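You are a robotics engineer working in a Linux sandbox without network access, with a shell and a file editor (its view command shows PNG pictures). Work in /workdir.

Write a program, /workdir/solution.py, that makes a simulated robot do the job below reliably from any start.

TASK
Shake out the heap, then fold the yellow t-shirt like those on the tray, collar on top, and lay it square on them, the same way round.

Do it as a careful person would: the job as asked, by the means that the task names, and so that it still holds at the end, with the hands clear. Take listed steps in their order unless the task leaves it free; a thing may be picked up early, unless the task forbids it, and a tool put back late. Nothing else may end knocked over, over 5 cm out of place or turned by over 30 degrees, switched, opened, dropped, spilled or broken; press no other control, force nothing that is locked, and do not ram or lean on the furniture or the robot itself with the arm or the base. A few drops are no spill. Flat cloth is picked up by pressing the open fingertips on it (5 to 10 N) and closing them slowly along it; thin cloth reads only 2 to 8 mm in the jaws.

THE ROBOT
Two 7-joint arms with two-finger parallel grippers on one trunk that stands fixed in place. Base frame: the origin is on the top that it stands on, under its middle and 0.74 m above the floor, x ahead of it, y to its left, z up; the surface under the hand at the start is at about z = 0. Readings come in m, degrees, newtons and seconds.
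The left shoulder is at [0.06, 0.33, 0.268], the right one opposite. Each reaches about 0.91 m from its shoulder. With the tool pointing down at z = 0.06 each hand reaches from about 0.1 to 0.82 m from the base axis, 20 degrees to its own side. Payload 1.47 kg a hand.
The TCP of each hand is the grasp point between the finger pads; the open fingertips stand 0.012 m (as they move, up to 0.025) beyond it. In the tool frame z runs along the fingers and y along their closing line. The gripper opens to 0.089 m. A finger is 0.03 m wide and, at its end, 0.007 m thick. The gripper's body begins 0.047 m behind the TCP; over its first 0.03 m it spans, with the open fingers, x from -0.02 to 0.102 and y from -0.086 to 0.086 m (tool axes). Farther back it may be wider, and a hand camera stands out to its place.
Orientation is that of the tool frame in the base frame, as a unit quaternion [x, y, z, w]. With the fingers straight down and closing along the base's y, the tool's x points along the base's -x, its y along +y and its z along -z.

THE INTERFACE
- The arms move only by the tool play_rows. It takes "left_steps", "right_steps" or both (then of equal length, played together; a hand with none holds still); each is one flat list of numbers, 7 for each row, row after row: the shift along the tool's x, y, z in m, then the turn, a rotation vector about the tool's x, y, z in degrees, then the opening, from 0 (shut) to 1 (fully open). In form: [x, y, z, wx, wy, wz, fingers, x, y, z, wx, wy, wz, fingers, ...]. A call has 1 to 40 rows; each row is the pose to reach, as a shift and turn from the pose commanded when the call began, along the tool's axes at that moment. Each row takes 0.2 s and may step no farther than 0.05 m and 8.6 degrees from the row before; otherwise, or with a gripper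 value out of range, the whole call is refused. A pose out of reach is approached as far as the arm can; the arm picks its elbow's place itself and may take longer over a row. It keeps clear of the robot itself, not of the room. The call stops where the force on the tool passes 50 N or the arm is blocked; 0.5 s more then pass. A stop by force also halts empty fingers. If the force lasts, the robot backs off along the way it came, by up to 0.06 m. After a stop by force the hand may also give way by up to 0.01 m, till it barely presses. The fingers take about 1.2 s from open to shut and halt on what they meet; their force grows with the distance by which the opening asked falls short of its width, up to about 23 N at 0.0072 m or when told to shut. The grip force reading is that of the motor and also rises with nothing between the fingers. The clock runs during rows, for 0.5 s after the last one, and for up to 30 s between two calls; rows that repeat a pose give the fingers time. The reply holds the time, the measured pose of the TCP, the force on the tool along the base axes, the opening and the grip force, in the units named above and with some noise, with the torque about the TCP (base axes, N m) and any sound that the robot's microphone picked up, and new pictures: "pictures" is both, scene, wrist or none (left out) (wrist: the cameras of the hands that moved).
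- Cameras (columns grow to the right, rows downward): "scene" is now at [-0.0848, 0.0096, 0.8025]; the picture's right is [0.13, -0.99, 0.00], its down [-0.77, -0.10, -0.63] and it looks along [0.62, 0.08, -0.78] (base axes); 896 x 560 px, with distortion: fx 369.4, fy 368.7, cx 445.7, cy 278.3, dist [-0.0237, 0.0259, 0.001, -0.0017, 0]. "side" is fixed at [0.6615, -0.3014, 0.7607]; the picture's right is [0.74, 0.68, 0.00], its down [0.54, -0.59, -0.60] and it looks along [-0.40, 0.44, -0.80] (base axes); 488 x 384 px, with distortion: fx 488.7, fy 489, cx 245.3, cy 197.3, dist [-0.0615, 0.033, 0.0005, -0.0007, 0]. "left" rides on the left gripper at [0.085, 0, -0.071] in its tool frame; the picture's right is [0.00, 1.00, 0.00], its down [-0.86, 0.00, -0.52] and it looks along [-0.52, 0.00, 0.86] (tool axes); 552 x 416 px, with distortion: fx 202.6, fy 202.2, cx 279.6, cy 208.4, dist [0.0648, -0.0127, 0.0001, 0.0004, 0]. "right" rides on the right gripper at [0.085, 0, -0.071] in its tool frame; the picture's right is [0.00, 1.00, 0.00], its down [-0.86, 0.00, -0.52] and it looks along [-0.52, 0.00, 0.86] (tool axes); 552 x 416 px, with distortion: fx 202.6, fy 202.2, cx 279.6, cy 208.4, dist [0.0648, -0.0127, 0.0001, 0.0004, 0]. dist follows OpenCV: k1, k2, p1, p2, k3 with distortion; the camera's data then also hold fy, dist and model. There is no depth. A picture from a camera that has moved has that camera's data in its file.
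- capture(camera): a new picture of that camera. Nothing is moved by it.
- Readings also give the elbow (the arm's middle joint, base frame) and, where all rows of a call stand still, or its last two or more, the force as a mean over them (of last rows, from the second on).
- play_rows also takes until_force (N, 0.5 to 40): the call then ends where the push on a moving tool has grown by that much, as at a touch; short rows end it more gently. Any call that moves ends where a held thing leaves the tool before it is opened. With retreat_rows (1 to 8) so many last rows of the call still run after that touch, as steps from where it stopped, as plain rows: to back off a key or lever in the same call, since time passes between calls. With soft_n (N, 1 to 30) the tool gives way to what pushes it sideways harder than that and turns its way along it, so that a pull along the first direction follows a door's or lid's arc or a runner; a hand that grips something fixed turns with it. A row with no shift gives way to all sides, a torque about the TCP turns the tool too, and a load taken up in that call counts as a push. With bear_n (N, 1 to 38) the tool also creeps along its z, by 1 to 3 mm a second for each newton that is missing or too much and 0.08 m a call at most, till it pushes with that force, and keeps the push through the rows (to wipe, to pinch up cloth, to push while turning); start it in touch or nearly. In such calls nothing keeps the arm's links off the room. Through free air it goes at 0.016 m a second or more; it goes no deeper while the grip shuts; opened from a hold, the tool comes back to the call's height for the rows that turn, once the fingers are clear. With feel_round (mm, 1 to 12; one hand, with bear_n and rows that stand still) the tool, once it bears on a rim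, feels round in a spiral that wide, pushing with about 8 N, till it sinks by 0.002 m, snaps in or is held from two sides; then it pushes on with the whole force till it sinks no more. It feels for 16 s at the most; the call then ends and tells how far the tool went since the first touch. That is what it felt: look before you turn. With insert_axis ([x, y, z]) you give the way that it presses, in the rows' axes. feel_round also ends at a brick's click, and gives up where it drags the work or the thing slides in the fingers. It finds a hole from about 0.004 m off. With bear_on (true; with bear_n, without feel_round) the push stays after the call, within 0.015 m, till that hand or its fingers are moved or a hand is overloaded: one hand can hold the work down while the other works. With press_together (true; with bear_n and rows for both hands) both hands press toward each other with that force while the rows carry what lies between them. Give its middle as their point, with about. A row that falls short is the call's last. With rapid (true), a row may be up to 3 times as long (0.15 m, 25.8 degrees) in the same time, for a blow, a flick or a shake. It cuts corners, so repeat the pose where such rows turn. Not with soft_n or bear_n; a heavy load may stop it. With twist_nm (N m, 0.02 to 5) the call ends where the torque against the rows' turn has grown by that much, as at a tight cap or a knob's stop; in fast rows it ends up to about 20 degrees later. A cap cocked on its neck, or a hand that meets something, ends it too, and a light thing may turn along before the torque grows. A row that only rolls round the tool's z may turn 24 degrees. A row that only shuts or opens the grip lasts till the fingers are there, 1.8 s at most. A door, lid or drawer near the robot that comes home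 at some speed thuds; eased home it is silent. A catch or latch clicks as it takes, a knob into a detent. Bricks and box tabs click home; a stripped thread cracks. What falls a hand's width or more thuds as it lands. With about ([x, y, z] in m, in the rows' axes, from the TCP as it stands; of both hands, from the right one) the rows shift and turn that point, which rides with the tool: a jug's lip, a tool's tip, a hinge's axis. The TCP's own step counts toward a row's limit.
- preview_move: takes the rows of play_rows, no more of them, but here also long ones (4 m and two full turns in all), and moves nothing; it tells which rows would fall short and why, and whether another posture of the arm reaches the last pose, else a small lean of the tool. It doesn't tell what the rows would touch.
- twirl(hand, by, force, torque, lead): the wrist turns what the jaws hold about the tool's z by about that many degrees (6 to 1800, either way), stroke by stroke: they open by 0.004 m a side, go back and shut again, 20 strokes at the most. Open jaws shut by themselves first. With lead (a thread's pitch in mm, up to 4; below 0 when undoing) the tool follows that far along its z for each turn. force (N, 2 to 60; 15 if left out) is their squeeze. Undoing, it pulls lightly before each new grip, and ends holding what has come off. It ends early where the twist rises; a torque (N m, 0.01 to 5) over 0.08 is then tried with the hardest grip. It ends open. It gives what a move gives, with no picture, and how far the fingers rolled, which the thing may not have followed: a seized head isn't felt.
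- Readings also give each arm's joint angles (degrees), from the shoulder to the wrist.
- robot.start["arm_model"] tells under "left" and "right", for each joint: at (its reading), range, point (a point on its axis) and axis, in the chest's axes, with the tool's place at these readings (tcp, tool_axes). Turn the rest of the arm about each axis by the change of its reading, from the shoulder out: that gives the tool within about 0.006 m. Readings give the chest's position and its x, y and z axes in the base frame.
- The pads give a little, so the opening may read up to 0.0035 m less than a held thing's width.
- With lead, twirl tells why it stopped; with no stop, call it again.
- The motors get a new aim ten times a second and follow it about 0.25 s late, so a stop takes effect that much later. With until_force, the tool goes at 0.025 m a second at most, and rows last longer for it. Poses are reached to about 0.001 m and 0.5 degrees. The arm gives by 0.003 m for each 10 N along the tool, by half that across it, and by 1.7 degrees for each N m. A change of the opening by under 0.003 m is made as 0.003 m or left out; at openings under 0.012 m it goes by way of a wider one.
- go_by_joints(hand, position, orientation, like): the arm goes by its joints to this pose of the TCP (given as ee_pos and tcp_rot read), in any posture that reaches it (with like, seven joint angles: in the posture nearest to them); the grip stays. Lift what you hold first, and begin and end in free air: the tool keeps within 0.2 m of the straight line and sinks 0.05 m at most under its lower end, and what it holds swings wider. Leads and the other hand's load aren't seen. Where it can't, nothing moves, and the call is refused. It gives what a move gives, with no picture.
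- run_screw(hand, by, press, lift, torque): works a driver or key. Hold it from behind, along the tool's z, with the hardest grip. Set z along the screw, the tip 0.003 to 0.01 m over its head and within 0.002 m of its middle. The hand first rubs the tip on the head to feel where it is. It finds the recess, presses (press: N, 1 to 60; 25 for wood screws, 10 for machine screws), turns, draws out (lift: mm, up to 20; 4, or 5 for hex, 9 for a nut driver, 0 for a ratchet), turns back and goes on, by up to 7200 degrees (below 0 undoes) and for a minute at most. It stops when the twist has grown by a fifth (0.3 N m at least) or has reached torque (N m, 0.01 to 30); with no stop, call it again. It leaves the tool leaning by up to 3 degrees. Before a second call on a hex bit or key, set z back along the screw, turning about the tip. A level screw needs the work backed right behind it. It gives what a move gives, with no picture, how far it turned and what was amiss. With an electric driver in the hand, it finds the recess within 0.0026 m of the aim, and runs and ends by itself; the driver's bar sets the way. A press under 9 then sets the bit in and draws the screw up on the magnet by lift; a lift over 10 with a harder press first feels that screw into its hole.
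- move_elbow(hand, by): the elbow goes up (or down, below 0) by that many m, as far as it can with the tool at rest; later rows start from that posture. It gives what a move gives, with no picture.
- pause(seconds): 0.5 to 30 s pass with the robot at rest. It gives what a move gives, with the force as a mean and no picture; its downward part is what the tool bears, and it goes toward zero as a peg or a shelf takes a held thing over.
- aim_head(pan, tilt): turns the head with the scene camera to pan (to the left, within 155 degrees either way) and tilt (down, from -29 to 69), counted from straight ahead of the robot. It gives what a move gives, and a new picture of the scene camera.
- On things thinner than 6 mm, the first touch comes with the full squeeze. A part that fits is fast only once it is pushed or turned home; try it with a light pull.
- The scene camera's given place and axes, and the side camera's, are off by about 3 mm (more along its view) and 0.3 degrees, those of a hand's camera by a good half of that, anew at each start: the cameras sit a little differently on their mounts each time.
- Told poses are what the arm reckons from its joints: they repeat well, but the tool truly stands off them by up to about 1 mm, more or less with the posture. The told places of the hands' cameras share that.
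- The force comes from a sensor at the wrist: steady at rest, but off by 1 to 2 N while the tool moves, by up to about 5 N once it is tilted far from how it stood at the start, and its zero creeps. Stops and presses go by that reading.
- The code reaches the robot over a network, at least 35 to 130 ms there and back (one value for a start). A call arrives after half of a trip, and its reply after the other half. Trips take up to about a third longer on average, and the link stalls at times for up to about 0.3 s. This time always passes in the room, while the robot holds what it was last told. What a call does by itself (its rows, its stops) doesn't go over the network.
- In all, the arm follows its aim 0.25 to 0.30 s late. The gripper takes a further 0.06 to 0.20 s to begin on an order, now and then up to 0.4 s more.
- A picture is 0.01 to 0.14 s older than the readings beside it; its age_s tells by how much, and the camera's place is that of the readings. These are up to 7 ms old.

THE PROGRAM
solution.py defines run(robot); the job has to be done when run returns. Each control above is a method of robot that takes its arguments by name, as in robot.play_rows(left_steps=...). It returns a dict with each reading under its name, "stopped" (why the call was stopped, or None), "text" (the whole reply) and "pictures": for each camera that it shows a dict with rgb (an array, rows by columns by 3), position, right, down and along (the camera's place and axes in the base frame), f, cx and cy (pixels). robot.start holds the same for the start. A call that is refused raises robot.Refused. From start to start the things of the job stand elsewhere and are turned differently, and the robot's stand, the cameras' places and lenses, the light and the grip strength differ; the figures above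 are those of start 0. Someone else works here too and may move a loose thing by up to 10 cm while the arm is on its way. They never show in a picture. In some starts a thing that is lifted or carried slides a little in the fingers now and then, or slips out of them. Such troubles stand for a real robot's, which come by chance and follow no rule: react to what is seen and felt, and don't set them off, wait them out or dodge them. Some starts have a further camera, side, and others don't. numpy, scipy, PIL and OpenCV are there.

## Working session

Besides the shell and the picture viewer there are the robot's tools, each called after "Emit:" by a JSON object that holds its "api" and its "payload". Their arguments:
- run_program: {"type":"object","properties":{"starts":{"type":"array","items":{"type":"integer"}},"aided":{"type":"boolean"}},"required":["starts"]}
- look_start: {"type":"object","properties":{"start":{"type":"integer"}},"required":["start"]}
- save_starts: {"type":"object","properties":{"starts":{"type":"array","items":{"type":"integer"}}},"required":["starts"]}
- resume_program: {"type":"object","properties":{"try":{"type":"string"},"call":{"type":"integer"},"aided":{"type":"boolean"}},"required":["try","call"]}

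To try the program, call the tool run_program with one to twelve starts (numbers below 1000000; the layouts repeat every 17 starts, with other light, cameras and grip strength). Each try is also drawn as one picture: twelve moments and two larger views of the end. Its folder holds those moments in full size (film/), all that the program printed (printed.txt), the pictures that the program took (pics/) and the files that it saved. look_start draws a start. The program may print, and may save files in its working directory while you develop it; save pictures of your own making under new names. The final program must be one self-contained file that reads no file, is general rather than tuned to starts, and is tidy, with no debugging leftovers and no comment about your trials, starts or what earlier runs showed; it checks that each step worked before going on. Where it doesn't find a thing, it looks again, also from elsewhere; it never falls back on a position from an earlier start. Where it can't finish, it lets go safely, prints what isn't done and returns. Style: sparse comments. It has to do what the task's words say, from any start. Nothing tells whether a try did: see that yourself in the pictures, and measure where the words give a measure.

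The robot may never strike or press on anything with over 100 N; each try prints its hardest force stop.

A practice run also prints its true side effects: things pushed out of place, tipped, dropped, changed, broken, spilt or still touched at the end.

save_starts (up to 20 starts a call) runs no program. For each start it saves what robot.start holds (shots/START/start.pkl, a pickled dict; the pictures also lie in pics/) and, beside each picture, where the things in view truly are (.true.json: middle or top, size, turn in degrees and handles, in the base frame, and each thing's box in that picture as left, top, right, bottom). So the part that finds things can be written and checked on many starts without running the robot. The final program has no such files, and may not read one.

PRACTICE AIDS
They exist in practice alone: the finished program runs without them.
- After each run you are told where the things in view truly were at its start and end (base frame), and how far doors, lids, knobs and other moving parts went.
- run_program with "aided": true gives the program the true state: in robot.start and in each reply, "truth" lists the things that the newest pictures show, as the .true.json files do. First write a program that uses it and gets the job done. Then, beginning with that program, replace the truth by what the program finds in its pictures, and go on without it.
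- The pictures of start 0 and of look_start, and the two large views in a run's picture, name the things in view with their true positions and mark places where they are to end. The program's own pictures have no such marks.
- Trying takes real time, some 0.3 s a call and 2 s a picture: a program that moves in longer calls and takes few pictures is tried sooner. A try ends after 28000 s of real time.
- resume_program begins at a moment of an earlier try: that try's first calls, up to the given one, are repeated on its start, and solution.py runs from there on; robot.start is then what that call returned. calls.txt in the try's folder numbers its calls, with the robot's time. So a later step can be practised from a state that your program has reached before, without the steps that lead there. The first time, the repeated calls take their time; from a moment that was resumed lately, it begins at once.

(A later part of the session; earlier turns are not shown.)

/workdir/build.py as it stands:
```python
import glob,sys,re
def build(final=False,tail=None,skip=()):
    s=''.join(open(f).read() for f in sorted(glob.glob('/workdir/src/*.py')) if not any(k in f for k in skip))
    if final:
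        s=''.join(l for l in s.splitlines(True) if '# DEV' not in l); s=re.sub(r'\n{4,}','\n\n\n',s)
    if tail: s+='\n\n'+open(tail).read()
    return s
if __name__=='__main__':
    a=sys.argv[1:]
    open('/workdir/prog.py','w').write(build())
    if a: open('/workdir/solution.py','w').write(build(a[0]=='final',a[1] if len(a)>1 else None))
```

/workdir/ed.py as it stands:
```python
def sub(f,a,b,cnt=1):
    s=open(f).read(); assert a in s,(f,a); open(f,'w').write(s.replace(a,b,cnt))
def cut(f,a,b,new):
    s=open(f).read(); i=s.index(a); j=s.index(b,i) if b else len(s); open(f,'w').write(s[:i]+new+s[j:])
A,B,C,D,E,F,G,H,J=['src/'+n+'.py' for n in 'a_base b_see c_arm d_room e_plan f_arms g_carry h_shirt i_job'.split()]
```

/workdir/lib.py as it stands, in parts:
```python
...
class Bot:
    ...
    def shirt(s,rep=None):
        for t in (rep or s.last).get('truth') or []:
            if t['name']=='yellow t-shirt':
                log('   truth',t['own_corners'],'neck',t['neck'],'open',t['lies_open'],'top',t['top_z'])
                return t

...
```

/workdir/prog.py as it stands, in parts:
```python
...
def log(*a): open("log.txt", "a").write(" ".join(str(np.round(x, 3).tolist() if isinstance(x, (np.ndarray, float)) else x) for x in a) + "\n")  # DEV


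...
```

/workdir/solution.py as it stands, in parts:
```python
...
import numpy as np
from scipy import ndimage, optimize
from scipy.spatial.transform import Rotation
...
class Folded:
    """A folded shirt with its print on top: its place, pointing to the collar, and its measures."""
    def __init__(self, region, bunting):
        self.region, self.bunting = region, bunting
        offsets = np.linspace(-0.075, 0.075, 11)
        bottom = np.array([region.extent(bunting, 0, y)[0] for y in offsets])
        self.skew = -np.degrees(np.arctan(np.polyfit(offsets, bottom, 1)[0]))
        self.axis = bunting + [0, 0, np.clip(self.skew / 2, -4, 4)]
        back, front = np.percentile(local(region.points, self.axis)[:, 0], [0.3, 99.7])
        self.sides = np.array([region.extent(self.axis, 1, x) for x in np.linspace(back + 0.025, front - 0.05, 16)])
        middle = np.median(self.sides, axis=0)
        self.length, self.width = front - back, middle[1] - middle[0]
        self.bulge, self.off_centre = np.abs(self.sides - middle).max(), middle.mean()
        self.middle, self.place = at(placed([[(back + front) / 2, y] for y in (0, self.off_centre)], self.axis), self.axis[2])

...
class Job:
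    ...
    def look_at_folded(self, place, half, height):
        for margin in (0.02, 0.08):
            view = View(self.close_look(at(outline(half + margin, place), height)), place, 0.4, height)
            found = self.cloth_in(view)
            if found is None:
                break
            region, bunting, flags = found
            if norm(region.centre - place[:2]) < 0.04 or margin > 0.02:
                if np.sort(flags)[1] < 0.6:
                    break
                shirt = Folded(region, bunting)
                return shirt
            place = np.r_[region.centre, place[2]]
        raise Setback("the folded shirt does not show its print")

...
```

```bash
cd /workdir && cp solution.py /tmp/before.py && python3 - <<'E'
from ed import *
sub(A,"from scipy import ndimage, optimize","from scipy import ndimage")
sub(H,"self.bulge, self.off_centre = np.abs(self.sides - middle).max(), middle.mean()","self.off_centre = middle.mean()")
sub(J,'''                shirt = Folded(region, bunting)
                log("oblong", shirt.place, "size", shirt.length, shirt.width, "bulge", shirt.bulge, "off", shirt.off_centre, "skew", shirt.skew)  # DEV
                return shirt
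''','''                shirt = Folded(region, bunting)  # DEV
                log("oblong", shirt.place, "size", shirt.length, shirt.width, "bulge", 0, "off", shirt.off_centre, "skew", shirt.skew)  # DEV
                return Folded(region, bunting)
''')
E
python3 build.py final; awk 'length>122{print FNR": "$0}' solution.py
```

```text
169:         likeness.append(cv2.GaussianBlur((np.clip(amount - 1.5 * stray, 0, 0.6) * inside).astype(np.float32), (0, 0), 1.5))
193:     light = view.values(cv2.GaussianBlur(np.nan_to_num(view.tints[..., 2]), (0, 0), 1.5), placed(np.dstack([x, y]), bunting))
210:         places = best + np.array(list(itertools.product(*[np.linspace(-shift, shift, 17)] * 2, np.linspace(-turn, turn, 13))))
402:         own = [segment_distance(grip, at(s, 0), s) - (0.08 if name == hand else 0.12) for name, s in self.shoulders.items()]
478:         cost = price(room.arm_strain(hand, posture)) + (norm(LEANS[lean]) / np.where(pinching, 14, 45)) ** np.where(pinching, 3, 2)
600:     poses = np.array([np.r_[centre[:2] + turned(shift, yaw), height, yaw, lean] for yaw, height, shift, lean in itertools.product(
605:     cut_off = worst(strain(-x / z, 0.7, 0.85), strain(x / z, 0.12, 0.22), strain(np.abs(y) / (0.86 * z - 0.52 * x), 0.95, 1.2))
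606:     quality = 6 * cut_off.max(-1) + (norm(lens[:, :2] - centre[:2]) / 0.2) ** 2 + 3 * poses[:, 2] + norm(poses[:, 4:]) / 40
611:         costs.append(quality + 2 * price(room.arm_strain(hand, posture)) + price(near) + strain(np.abs(posture.joints[:, 6]), 45, 135))
733:                   orientation=Rotation.from_matrix(axes).as_quat().tolist(), like=self.room.posture(hand, pose).joints.tolist())
819:             self.play({hand: np.tile(stroke, (3 if options else 1, 1)) for hand, stroke in strokes.items()}, linger=3, **options)
860:     deep, wide, angle = np.meshgrid(room.depth - np.arange(0.03, 0.7, 0.02), np.arange(room.left_end, room.right_end, 0.04),
914:         lifted -= (short_of(to_wall, 0.125) * np.interp(share, [0, 0.2, 0.8, 1], [0.4, 1, 1, 0]))[:, None, None] * room.normal
917:             way = np.vstack([pinching_way(self.points[n], self.height), waypoints(at(lifted[:, n], heights), 0, self.leeway),
961:                 found.append(Choice((plan.cost + later) / len(plan.poses["left"]) + costs[which, k], self, hands, place, plan))
998:     bow, skew, twist = np.array(list(itertools.product(np.linspace(-0.45, 0.45, 13), (0, -0.6, 0.6), range(-45, 46, 15)))).T
1034:     guess = costs + np.min([room.effort(hand, at(placed([[end * RIM, 0]], paths)[..., 0, :], 0)).mean(-1) + prying(paths, end)
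1041:             legs = [haul_along(room, rest, leg) for leg in ([paths[k, :split + 1], paths[k, split:]] if split else [paths[k]])]
1162:             cost += 0.1 * np.log1p((np.minimum(norm(found - flags).mean(1), norm(found - flags[::-1]).mean(1)) / 0.012) ** 2)
1202:         """Points inside both side edges, on the line where the shirt is folded in half; None unless it lies open there."""
1244:         self.middle, self.place = at(placed([[(back + front) / 2, y] for y in (0, self.off_centre)], self.axis), self.axis[2])
1291:                          rise=0.3, leeway=MODEST, on_tray=onto > 0, opening=0.65 if wide else PINCH_OPENING, reluctance=60,
1429:         view.yellow |= close.yellow & ~self.tray_cover(close) & (self.room.hidden(view.points) > 0) & (norm(view.points - spot) < 0.25)
1479:         return self.choose([(0, Carry(point, [[0, 45, 90, 135]], 0, trailing(0.5, 0.5), patch(-0.5, 0, 0.09), height=height,
1492:         return self.choose((8 * (0.6 - length), Carry(point, [closings], 0, trailing(length, 0.56), patch(-length, 0, 0.09),
1504:             (15 * (0.36 - length), Carry(points, closings, bearing(points[0] - points[1]) + side, [(-length, 0.4)] + trailing(length, 0.31),
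1521:             next_hold, closing = ([[-0.01, 0], [-0.29, 0]], 90) if not wrong_face else ([[-0.045, 0.205], [-0.045, -0.205]], 0)
1526:                          self.pair_effort(next_hold), self.pinch_cost(next_hold, closing)) for length in (0.39, 0.35, 0.31, 0.27, 0.23)]
1553:             yield "side", self.hang_by_side(fit, previous if spreads else None, spreads and region.area > 0.75 * SHIRT_AREA)
1607:         nearby = [carried(np.array([shift, 0, turn]), np.zeros(3), room.tray) for shift in (-0.1, 0.1) for turn in (0, 30, -30)]
1609:             if stop is goal or not is_near(stop, room.tray, 0.03, 10) and plan_haul(room, rest, stop, goal, keep_clear, tightest):
1649:         arms.play({hand: min(ways, key=lambda way: max(room.arm_strain(hand, room.posture(hand, way)).max(), 1))}, step=0.03)
1668:         costs = (price(room.crowding(placed(TRAY_EDGE, places), tray=False).max(-1)) + (wrap(places[:, 2] - room.tray[2]) / 60) ** 2
1687:         carry = Carry(point, [[0, 45, 90, 135]], 0, [(0, 0.52), (0, 0.08)], patch(-0.12, 0.12, 0.12), height=height, rise=0.3,
1732:         kept = (turns < 150) & (np.abs(wrap(trays[:, 2] - shirt[2])) < 110) & (box_distance(trays, shirt, PACKET_HALF) > 0.13)
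1760:             options.append((1.5 * sleeve_hidden + 4 * (side == self.overlaid) - 2, tuck, self.pair_effort(hold) + leaves_room, stacking))
1773:             if not (0.222 < packet.length < 0.264 and 0.16 < packet.width < 0.28 and 0.091 < edge.mean() < 0.16 and np.ptp(edge) < 0.03):
```

```bash
cd /workdir && cp solution.py /tmp/before2.py && cat > wrapl.py <<'E'
import glob,io,tokenize,ast
W=120
def once(f):
    s=open(f).read(); L=s.splitlines(True); toks=list(tokenize.generate_tokens(io.StringIO(s).readline))
    stack=[]; c={}
    for i,t in enumerate(toks):
        r=t.start[0]; line=L[r-1].rstrip('\n')
        long=len(line)>W and '# DEV' not in line
        if long and stack and t.start[1]>len(line)-len(line.lstrip()):
            p=toks[i-1]
            kind=0 if t.string=='for' else 1 if p.string==',' else 1.5 if t.string in('and','or','if','else') else 2 if (t.string in '+-&|' and t.type==tokenize.OP and line[t.end[1]]==' ') else 3 if (t.string in('*','/') and line[t.end[1]]==' ') else None
            if kind is not None:
                a=line[:t.start[1]].rstrip(); b=' '*stack[-1]+line[t.start[1]:]
                if len(a)<=W and len(b)<=W: c.setdefault(r,[]).append((len(stack)*4+kind,-len(a),a,b))
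        if t.type==tokenize.OP and t.string in '([{': stack.append(t.end[1])
        if t.type==tokenize.OP and t.string in ')]}': stack.pop()
    for r in sorted(c,reverse=True):
        d,_,a,b=min(c[r]); L[r-1]=a+'\n'+b+'\n'
    o=''.join(L); assert ast.dump(ast.parse(o))==ast.dump(ast.parse(s)); open(f,'w').write(o)
for f in sorted(glob.glob('src/*.py')): once(f)
E
cp -r src /tmp/src_pre && python3 wrapl.py && python3 build.py final && diff /tmp/before2.py solution.py | grep '^>' ; awk 'length>120{print FNR": "$0}' solution.py
```

```text
169:         likeness.append(cv2.GaussianBlur((np.clip(amount - 1.5 * stray, 0, 0.6) * inside).astype(np.float32), (0, 0), 1.5))
177:     places = np.array([np.r_[point - turned(FLAGS[k], angle), angle] for point, k in seeds for angle in range(0, 360, 5)])
193:     light = view.values(cv2.GaussianBlur(np.nan_to_num(view.tints[..., 2]), (0, 0), 1.5), placed(np.dstack([x, y]), bunting))
210:         places = best + np.array(list(itertools.product(*[np.linspace(-shift, shift, 17)] * 2, np.linspace(-turn, turn, 13))))
402:         own = [segment_distance(grip, at(s, 0), s) - (0.08 if name == hand else 0.12) for name, s in self.shoulders.items()]
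478:         cost = price(room.arm_strain(hand, posture)) + (norm(LEANS[lean]) / np.where(pinching, 14, 45)) ** np.where(pinching, 3, 2)
569:         tips[:, :2] = base + (radii[0] + share * np.diff(radii)) * heading(azimuths[0] + share[:, 0] * np.diff(azimuths))
600:     poses = np.array([np.r_[centre[:2] + turned(shift, yaw), height, yaw, lean] for yaw, height, shift, lean in itertools.product(
605:     cut_off = worst(strain(-x / z, 0.7, 0.85), strain(x / z, 0.12, 0.22), strain(np.abs(y) / (0.86 * z - 0.52 * x), 0.95, 1.2))
606:     quality = 6 * cut_off.max(-1) + (norm(lens[:, :2] - centre[:2]) / 0.2) ** 2 + 3 * poses[:, 2] + norm(poses[:, 4:]) / 40
611:         costs.append(quality + 2 * price(room.arm_strain(hand, posture)) + price(near) + strain(np.abs(posture.joints[:, 6]), 45, 135))
733:                   orientation=Rotation.from_matrix(axes).as_quat().tolist(), like=self.room.posture(hand, pose).joints.tolist())
819:             self.play({hand: np.tile(stroke, (3 if options else 1, 1)) for hand, stroke in strokes.items()}, linger=3, **options)
860:     deep, wide, angle = np.meshgrid(room.depth - np.arange(0.03, 0.7, 0.02), np.arange(room.left_end, room.right_end, 0.04),
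878:                  on_tray=False, pace=0.045, leaves_flap=False, opening=PINCH_OPENING, reluctance=3, thinnest=EMPTY_JAWS):
914:         lifted -= (short_of(to_wall, 0.125) * np.interp(share, [0, 0.2, 0.8, 1], [0.4, 1, 1, 0]))[:, None, None] * room.normal
917:             way = np.vstack([pinching_way(self.points[n], self.height), waypoints(at(lifted[:, n], heights), 0, self.leeway),
921:         return Plan(room, {hand: ways.get(hand, staying(rest[hand], len(way))) for hand in HANDS}, rolls, self.reluctance)
961:                 found.append(Choice((plan.cost + later) / len(plan.poses["left"]) + costs[which, k], self, hands, place, plan))
962:             likeness = np.exp(-(norm(places[:, :2] - place[:2]) / 0.06) ** 2 - (wrap(places[:, 2] - place[2]) / 20) ** 2)
998:     bow, skew, twist = np.array(list(itertools.product(np.linspace(-0.45, 0.45, 13), (0, -0.6, 0.6), range(-45, 46, 15)))).T
1034:     guess = costs + np.min([room.effort(hand, at(placed([[end * RIM, 0]], paths)[..., 0, :], 0)).mean(-1) + prying(paths, end)
1041:             legs = [haul_along(room, rest, leg) for leg in ([paths[k, :split + 1], paths[k, split:]] if split else [paths[k]])]
1147:         folds = np.array([[0, 0, 0, angle, offset] for angle in range(0, 360, 15) for offset in np.arange(0, 0.28, 0.03)])
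1162:             cost += 0.1 * np.log1p((np.minimum(norm(found - flags).mean(1), norm(found - flags[::-1]).mean(1)) / 0.012) ** 2)
1174:         """Where to take a shoulder and the hem corner below it, and how doubtful that is; None where they lie double."""
1202:         """Points inside both side edges, on the line where the shirt is folded in half; None unless it lies open there."""
1244:         self.middle, self.place = at(placed([[(back + front) / 2, y] for y in (0, self.off_centre)], self.axis), self.axis[2])
1252:         """Points on the line along which one side is folded under: over the hem near the shoulder, and at the bottom."""
1291:                          rise=0.3, leeway=MODEST, on_tray=onto > 0, opening=0.65 if wide else PINCH_OPENING, reluctance=60,
1410:             picture = self.picture("scene") if pan is None else self.robot.aim_head(pan=pan, tilt=60)["pictures"]["scene"]
1429:         view.yellow |= close.yellow & ~self.tray_cover(close) & (self.room.hidden(view.points) > 0) & (norm(view.points - spot) < 0.25)
1479:         return self.choose([(0, Carry(point, [[0, 45, 90, 135]], 0, trailing(0.5, 0.5), patch(-0.5, 0, 0.09), height=height,
1484:         """Where and along which lines to pinch a tip; deeper after a miss, and where its height makes it seem longer."""
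1492:         return self.choose((8 * (0.6 - length), Carry(point, [closings], 0, trailing(length, 0.56), patch(-length, 0, 0.09),
1504:             (15 * (0.36 - length), Carry(points, closings, bearing(points[0] - points[1]) + side, [(-length, 0.4)] + trailing(length, 0.31),
1521:             next_hold, closing = ([[-0.01, 0], [-0.29, 0]], 90) if not wrong_face else ([[-0.045, 0.205], [-0.045, -0.205]], 0)
1526:                          self.pair_effort(next_hold), self.pinch_cost(next_hold, closing)) for length in (0.39, 0.35, 0.31, 0.27, 0.23)]
1553:             yield "side", self.hang_by_side(fit, previous if spreads else None, spreads and region.area > 0.75 * SHIRT_AREA)
1560:         trail = placed([previous.carry.profile[0] * [1, 0]], previous.place)[0] if last in ("heap", "tip") else WORK_SPOT
1607:         nearby = [carried(np.array([shift, 0, turn]), np.zeros(3), room.tray) for shift in (-0.1, 0.1) for turn in (0, 30, -30)]
1609:             if stop is goal or not is_near(stop, room.tray, 0.03, 10) and plan_haul(room, rest, stop, goal, keep_clear, tightest):
1619:             haul = None if is_near(self.room.tray, goal, tolerance, 330 * tolerance) else self.find_haul(goal, keep_clear)
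1649:         arms.play({hand: min(ways, key=lambda way: max(room.arm_strain(hand, room.posture(hand, way)).max(), 1))}, step=0.03)
1668:         costs = (price(room.crowding(placed(TRAY_EDGE, places), tray=False).max(-1)) + (wrap(places[:, 2] - room.tray[2]) / 60) ** 2
1687:         carry = Carry(point, [[0, 45, 90, 135]], 0, [(0, 0.52), (0, 0.08)], patch(-0.12, 0.12, 0.12), height=height, rise=0.3,
1689:         nearness = 10 * short_of(box_distance(self.places, tray, TRAY_HALF), 0.25) + 5 * short_of(self.places[:, 1], 0.1)
1698:             on_tray = region is None or region.distance(self.watched.points[self.tray_cover(self.watched)]).min() < 0.008
1732:         kept = (turns < 150) & (np.abs(wrap(trays[:, 2] - shirt[2])) < 110) & (box_distance(trays, shirt, PACKET_HALF) > 0.13)
1760:             options.append((1.5 * sleeve_hidden + 4 * (side == self.overlaid) - 2, tuck, self.pair_effort(hold) + leaves_room, stacking))
1773:             if not (0.222 < packet.length < 0.264 and 0.16 < packet.width < 0.28 and 0.091 < edge.mean() < 0.16 and np.ptp(edge) < 0.03):Traceback (most recent call last):
  File "/workdir/wrapl.py", line 20, in <module>
    for f in sorted(glob.glob('src/*.py')): once(f)
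                                            ~~~~^^^
  File "/workdir/wrapl.py", line 7, in once
    r=t.start[0]; line=L[r-1].rstrip('\n')
                       ~^^^^^
IndexError: list index out of range
```

```bash
cd /workdir && sed -i "s/L=s.splitlines(True);/L=s.splitlines(True)+[''];/" wrapl.py && python3 wrapl.py && python3 build.py final && diff /tmp/before2.py solution.py | grep '^>' | cut -c3- ; echo ----; awk 'length>120{print FNR": "$0}' solution.py
```

```text
        likeness.append(cv2.GaussianBlur((np.clip(amount - 1.5 * stray, 0, 0.6) * inside).astype(np.float32), (0, 0),
                                         1.5))
    places = np.array([np.r_[point - turned(FLAGS[k], angle), angle] for point, k in seeds
                       for angle in range(0, 360, 5)])
    light = view.values(cv2.GaussianBlur(np.nan_to_num(view.tints[..., 2]), (0, 0), 1.5),
                        placed(np.dstack([x, y]), bunting))
        places = best + np.array(list(itertools.product(*[np.linspace(-shift, shift, 17)] * 2,
                                                        np.linspace(-turn, turn, 13))))
        own = [segment_distance(grip, at(s, 0), s) - (0.08 if name == hand else 0.12)
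               for name, s in self.shoulders.items()]
        cost = price(room.arm_strain(hand, posture)) + (norm(LEANS[lean])
                                                        / np.where(pinching, 14, 45)) ** np.where(pinching, 3, 2)
        tips[:,
             :2] = base + (radii[0] + share * np.diff(radii)) * heading(azimuths[0] + share[:, 0] * np.diff(azimuths))
    poses = np.array([np.r_[centre[:2] + turned(shift, yaw), height, yaw, lean]
                      for yaw, height, shift, lean in itertools.product(
    cut_off = worst(strain(-x / z, 0.7, 0.85), strain(x / z, 0.12, 0.22),
                    strain(np.abs(y) / (0.86 * z - 0.52 * x), 0.95, 1.2))
    quality = 6 * cut_off.max(-1) + (norm(lens[:, :2] - centre[:2]) / 0.2) ** 2 + 3 * poses[:,
                                                                                            2] + norm(poses[:, 4:]) / 40
        costs.append(quality + 2 * price(room.arm_strain(hand, posture)) + price(near)
                     + strain(np.abs(posture.joints[:, 6]), 45, 135))
                  orientation=Rotation.from_matrix(axes).as_quat().tolist(),
                  like=self.room.posture(hand, pose).joints.tolist())
            self.play({hand: np.tile(stroke, (3 if options else 1, 1)) for hand, stroke in strokes.items()}, linger=3,
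                      **options)
    deep, wide, angle = np.meshgrid(room.depth - np.arange(0.03, 0.7, 0.02),
                                    np.arange(room.left_end, room.right_end, 0.04),
                 on_tray=False, pace=0.045, leaves_flap=False, opening=PINCH_OPENING, reluctance=3,
                 thinnest=EMPTY_JAWS):
        lifted -= (short_of(to_wall, 0.125) * np.interp(share, [0, 0.2, 0.8, 1], [0.4, 1, 1, 0]))[:, None,
                                                                                                  None] * room.normal
            way = np.vstack([pinching_way(self.points[n], self.height),
                             waypoints(at(lifted[:, n], heights), 0, self.leeway),
        return Plan(room, {hand: ways.get(hand, staying(rest[hand], len(way))) for hand in HANDS}, rolls,
                    self.reluctance)
                found.append(Choice((plan.cost + later) / len(plan.poses["left"]) + costs[which, k], self, hands, place,
                                    plan))
            likeness = np.exp(-(norm(places[:, :2] - place[:2]) / 0.06) ** 2
                              - (wrap(places[:, 2] - place[2]) / 20) ** 2)
    bow, skew, twist = np.array(list(itertools.product(np.linspace(-0.45, 0.45, 13), (0, -0.6, 0.6),
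                                                       range(-45, 46, 15)))).T
    guess = costs + np.min([room.effort(hand, at(placed([[end * RIM, 0]], paths)[..., 0, :], 0)).mean(-1)
                            + prying(paths, end)
            legs = [haul_along(room, rest, leg)
                    for leg in ([paths[k, :split + 1], paths[k, split:]] if split else [paths[k]])]
        folds = np.array([[0, 0, 0, angle, offset] for angle in range(0, 360, 15)
                          for offset in np.arange(0, 0.28, 0.03)])
            cost += 0.1 * np.log1p((np.minimum(norm(found - flags).mean(1), norm(found - flags[::-1]).mean(1))
                                    / 0.012) ** 2)
        self.middle, self.place = at(placed([[(back + front) / 2, y] for y in (0, self.off_centre)], self.axis),
                                     self.axis[2])
                         rise=0.3, leeway=MODEST, on_tray=onto > 0, opening=0.65 if wide else PINCH_OPENING,
                         reluctance=60,
            picture = self.picture("scene") if pan is None else self.robot.aim_head(pan=pan,
                                                                                    tilt=60)["pictures"]["scene"]
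        return self.choose([(0, Carry(point, [[0, 45, 90, 135]], 0, trailing(0.5, 0.5), patch(-0.5, 0, 0.09),
                                      height=height,
        return self.choose((8 * (0.6 - length),
                            Carry(point, [closings], 0, trailing(length, 0.56), patch(-length, 0, 0.09),
            (15 * (0.36 - length),
             Carry(points, closings, bearing(points[0] - points[1]) + side, [(-length, 0.4)] + trailing(length, 0.31),
            next_hold, closing = ([[-0.01, 0], [-0.29, 0]],
                                  90) if not wrong_face else ([[-0.045, 0.205], [-0.045, -0.205]], 0)
                         self.pair_effort(next_hold), self.pinch_cost(next_hold, closing))
                        for length in (0.39, 0.35, 0.31, 0.27, 0.23)]
            yield "side", self.hang_by_side(fit, previous if spreads else None,
                                            spreads and region.area > 0.75 * SHIRT_AREA)
        trail = placed([previous.carry.profile[0] * [1, 0]], previous.place)[0] if last in ("heap",
                                                                                            "tip") else WORK_SPOT
        nearby = [carried(np.array([shift, 0, turn]), np.zeros(3), room.tray) for shift in (-0.1, 0.1)
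                  for turn in (0, 30, -30)]
            if stop is goal or not is_near(stop, room.tray, 0.03, 10) and plan_haul(room, rest, stop, goal, keep_clear,
                                                                                    tightest):
            haul = None if is_near(self.room.tray, goal, tolerance, 330 * tolerance) else self.find_haul(goal,
                                                                                                         keep_clear)
        arms.play({hand: min(ways, key=lambda way: max(room.arm_strain(hand, room.posture(hand, way)).max(), 1))},
                  step=0.03)
        costs = (price(room.crowding(placed(TRAY_EDGE, places), tray=False).max(-1))
                 + (wrap(places[:, 2] - room.tray[2]) / 60) ** 2
        carry = Carry(point, [[0, 45, 90, 135]], 0, [(0, 0.52), (0, 0.08)], patch(-0.12, 0.12, 0.12), height=height,
                      rise=0.3,
        nearness = 10 * short_of(box_distance(self.places, tray, TRAY_HALF), 0.25) + 5 * short_of(self.places[:, 1],
                                                                                                  0.1)
        kept = (turns < 150) & (np.abs(wrap(trays[:, 2] - shirt[2])) < 110) & (box_distance(trays, shirt,
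                                                                                            PACKET_HALF) > 0.13)
            options.append((1.5 * sleeve_hidden + 4 * (side == self.overlaid) - 2, tuck,
                            self.pair_effort(hold) + leaves_room, stacking))
            if not (0.222 < packet.length < 0.264 and 0.16 < packet.width < 0.28 and 0.091 < edge.mean() < 0.16
                    and np.ptp(edge) < 0.03):
----
1199:         """Where to take a shoulder and the hem corner below it, and how doubtful that is; None where they lie double."""
1227:         """Points inside both side edges, on the line where the shirt is folded in half; None unless it lies open there."""
1278:         """Points on the line along which one side is folded under: over the hem near the shoulder, and at the bottom."""
1457:         view.yellow |= close.yellow & ~self.tray_cover(close) & (self.room.hidden(view.points) > 0) & (norm(view.points - spot) < 0.25)
1513:         """Where and along which lines to pinch a tip; deeper after a miss, and where its height makes it seem longer."""
1740:             on_tray = region is None or region.distance(self.watched.points[self.tray_cover(self.watched)]).min() < 0.008
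```

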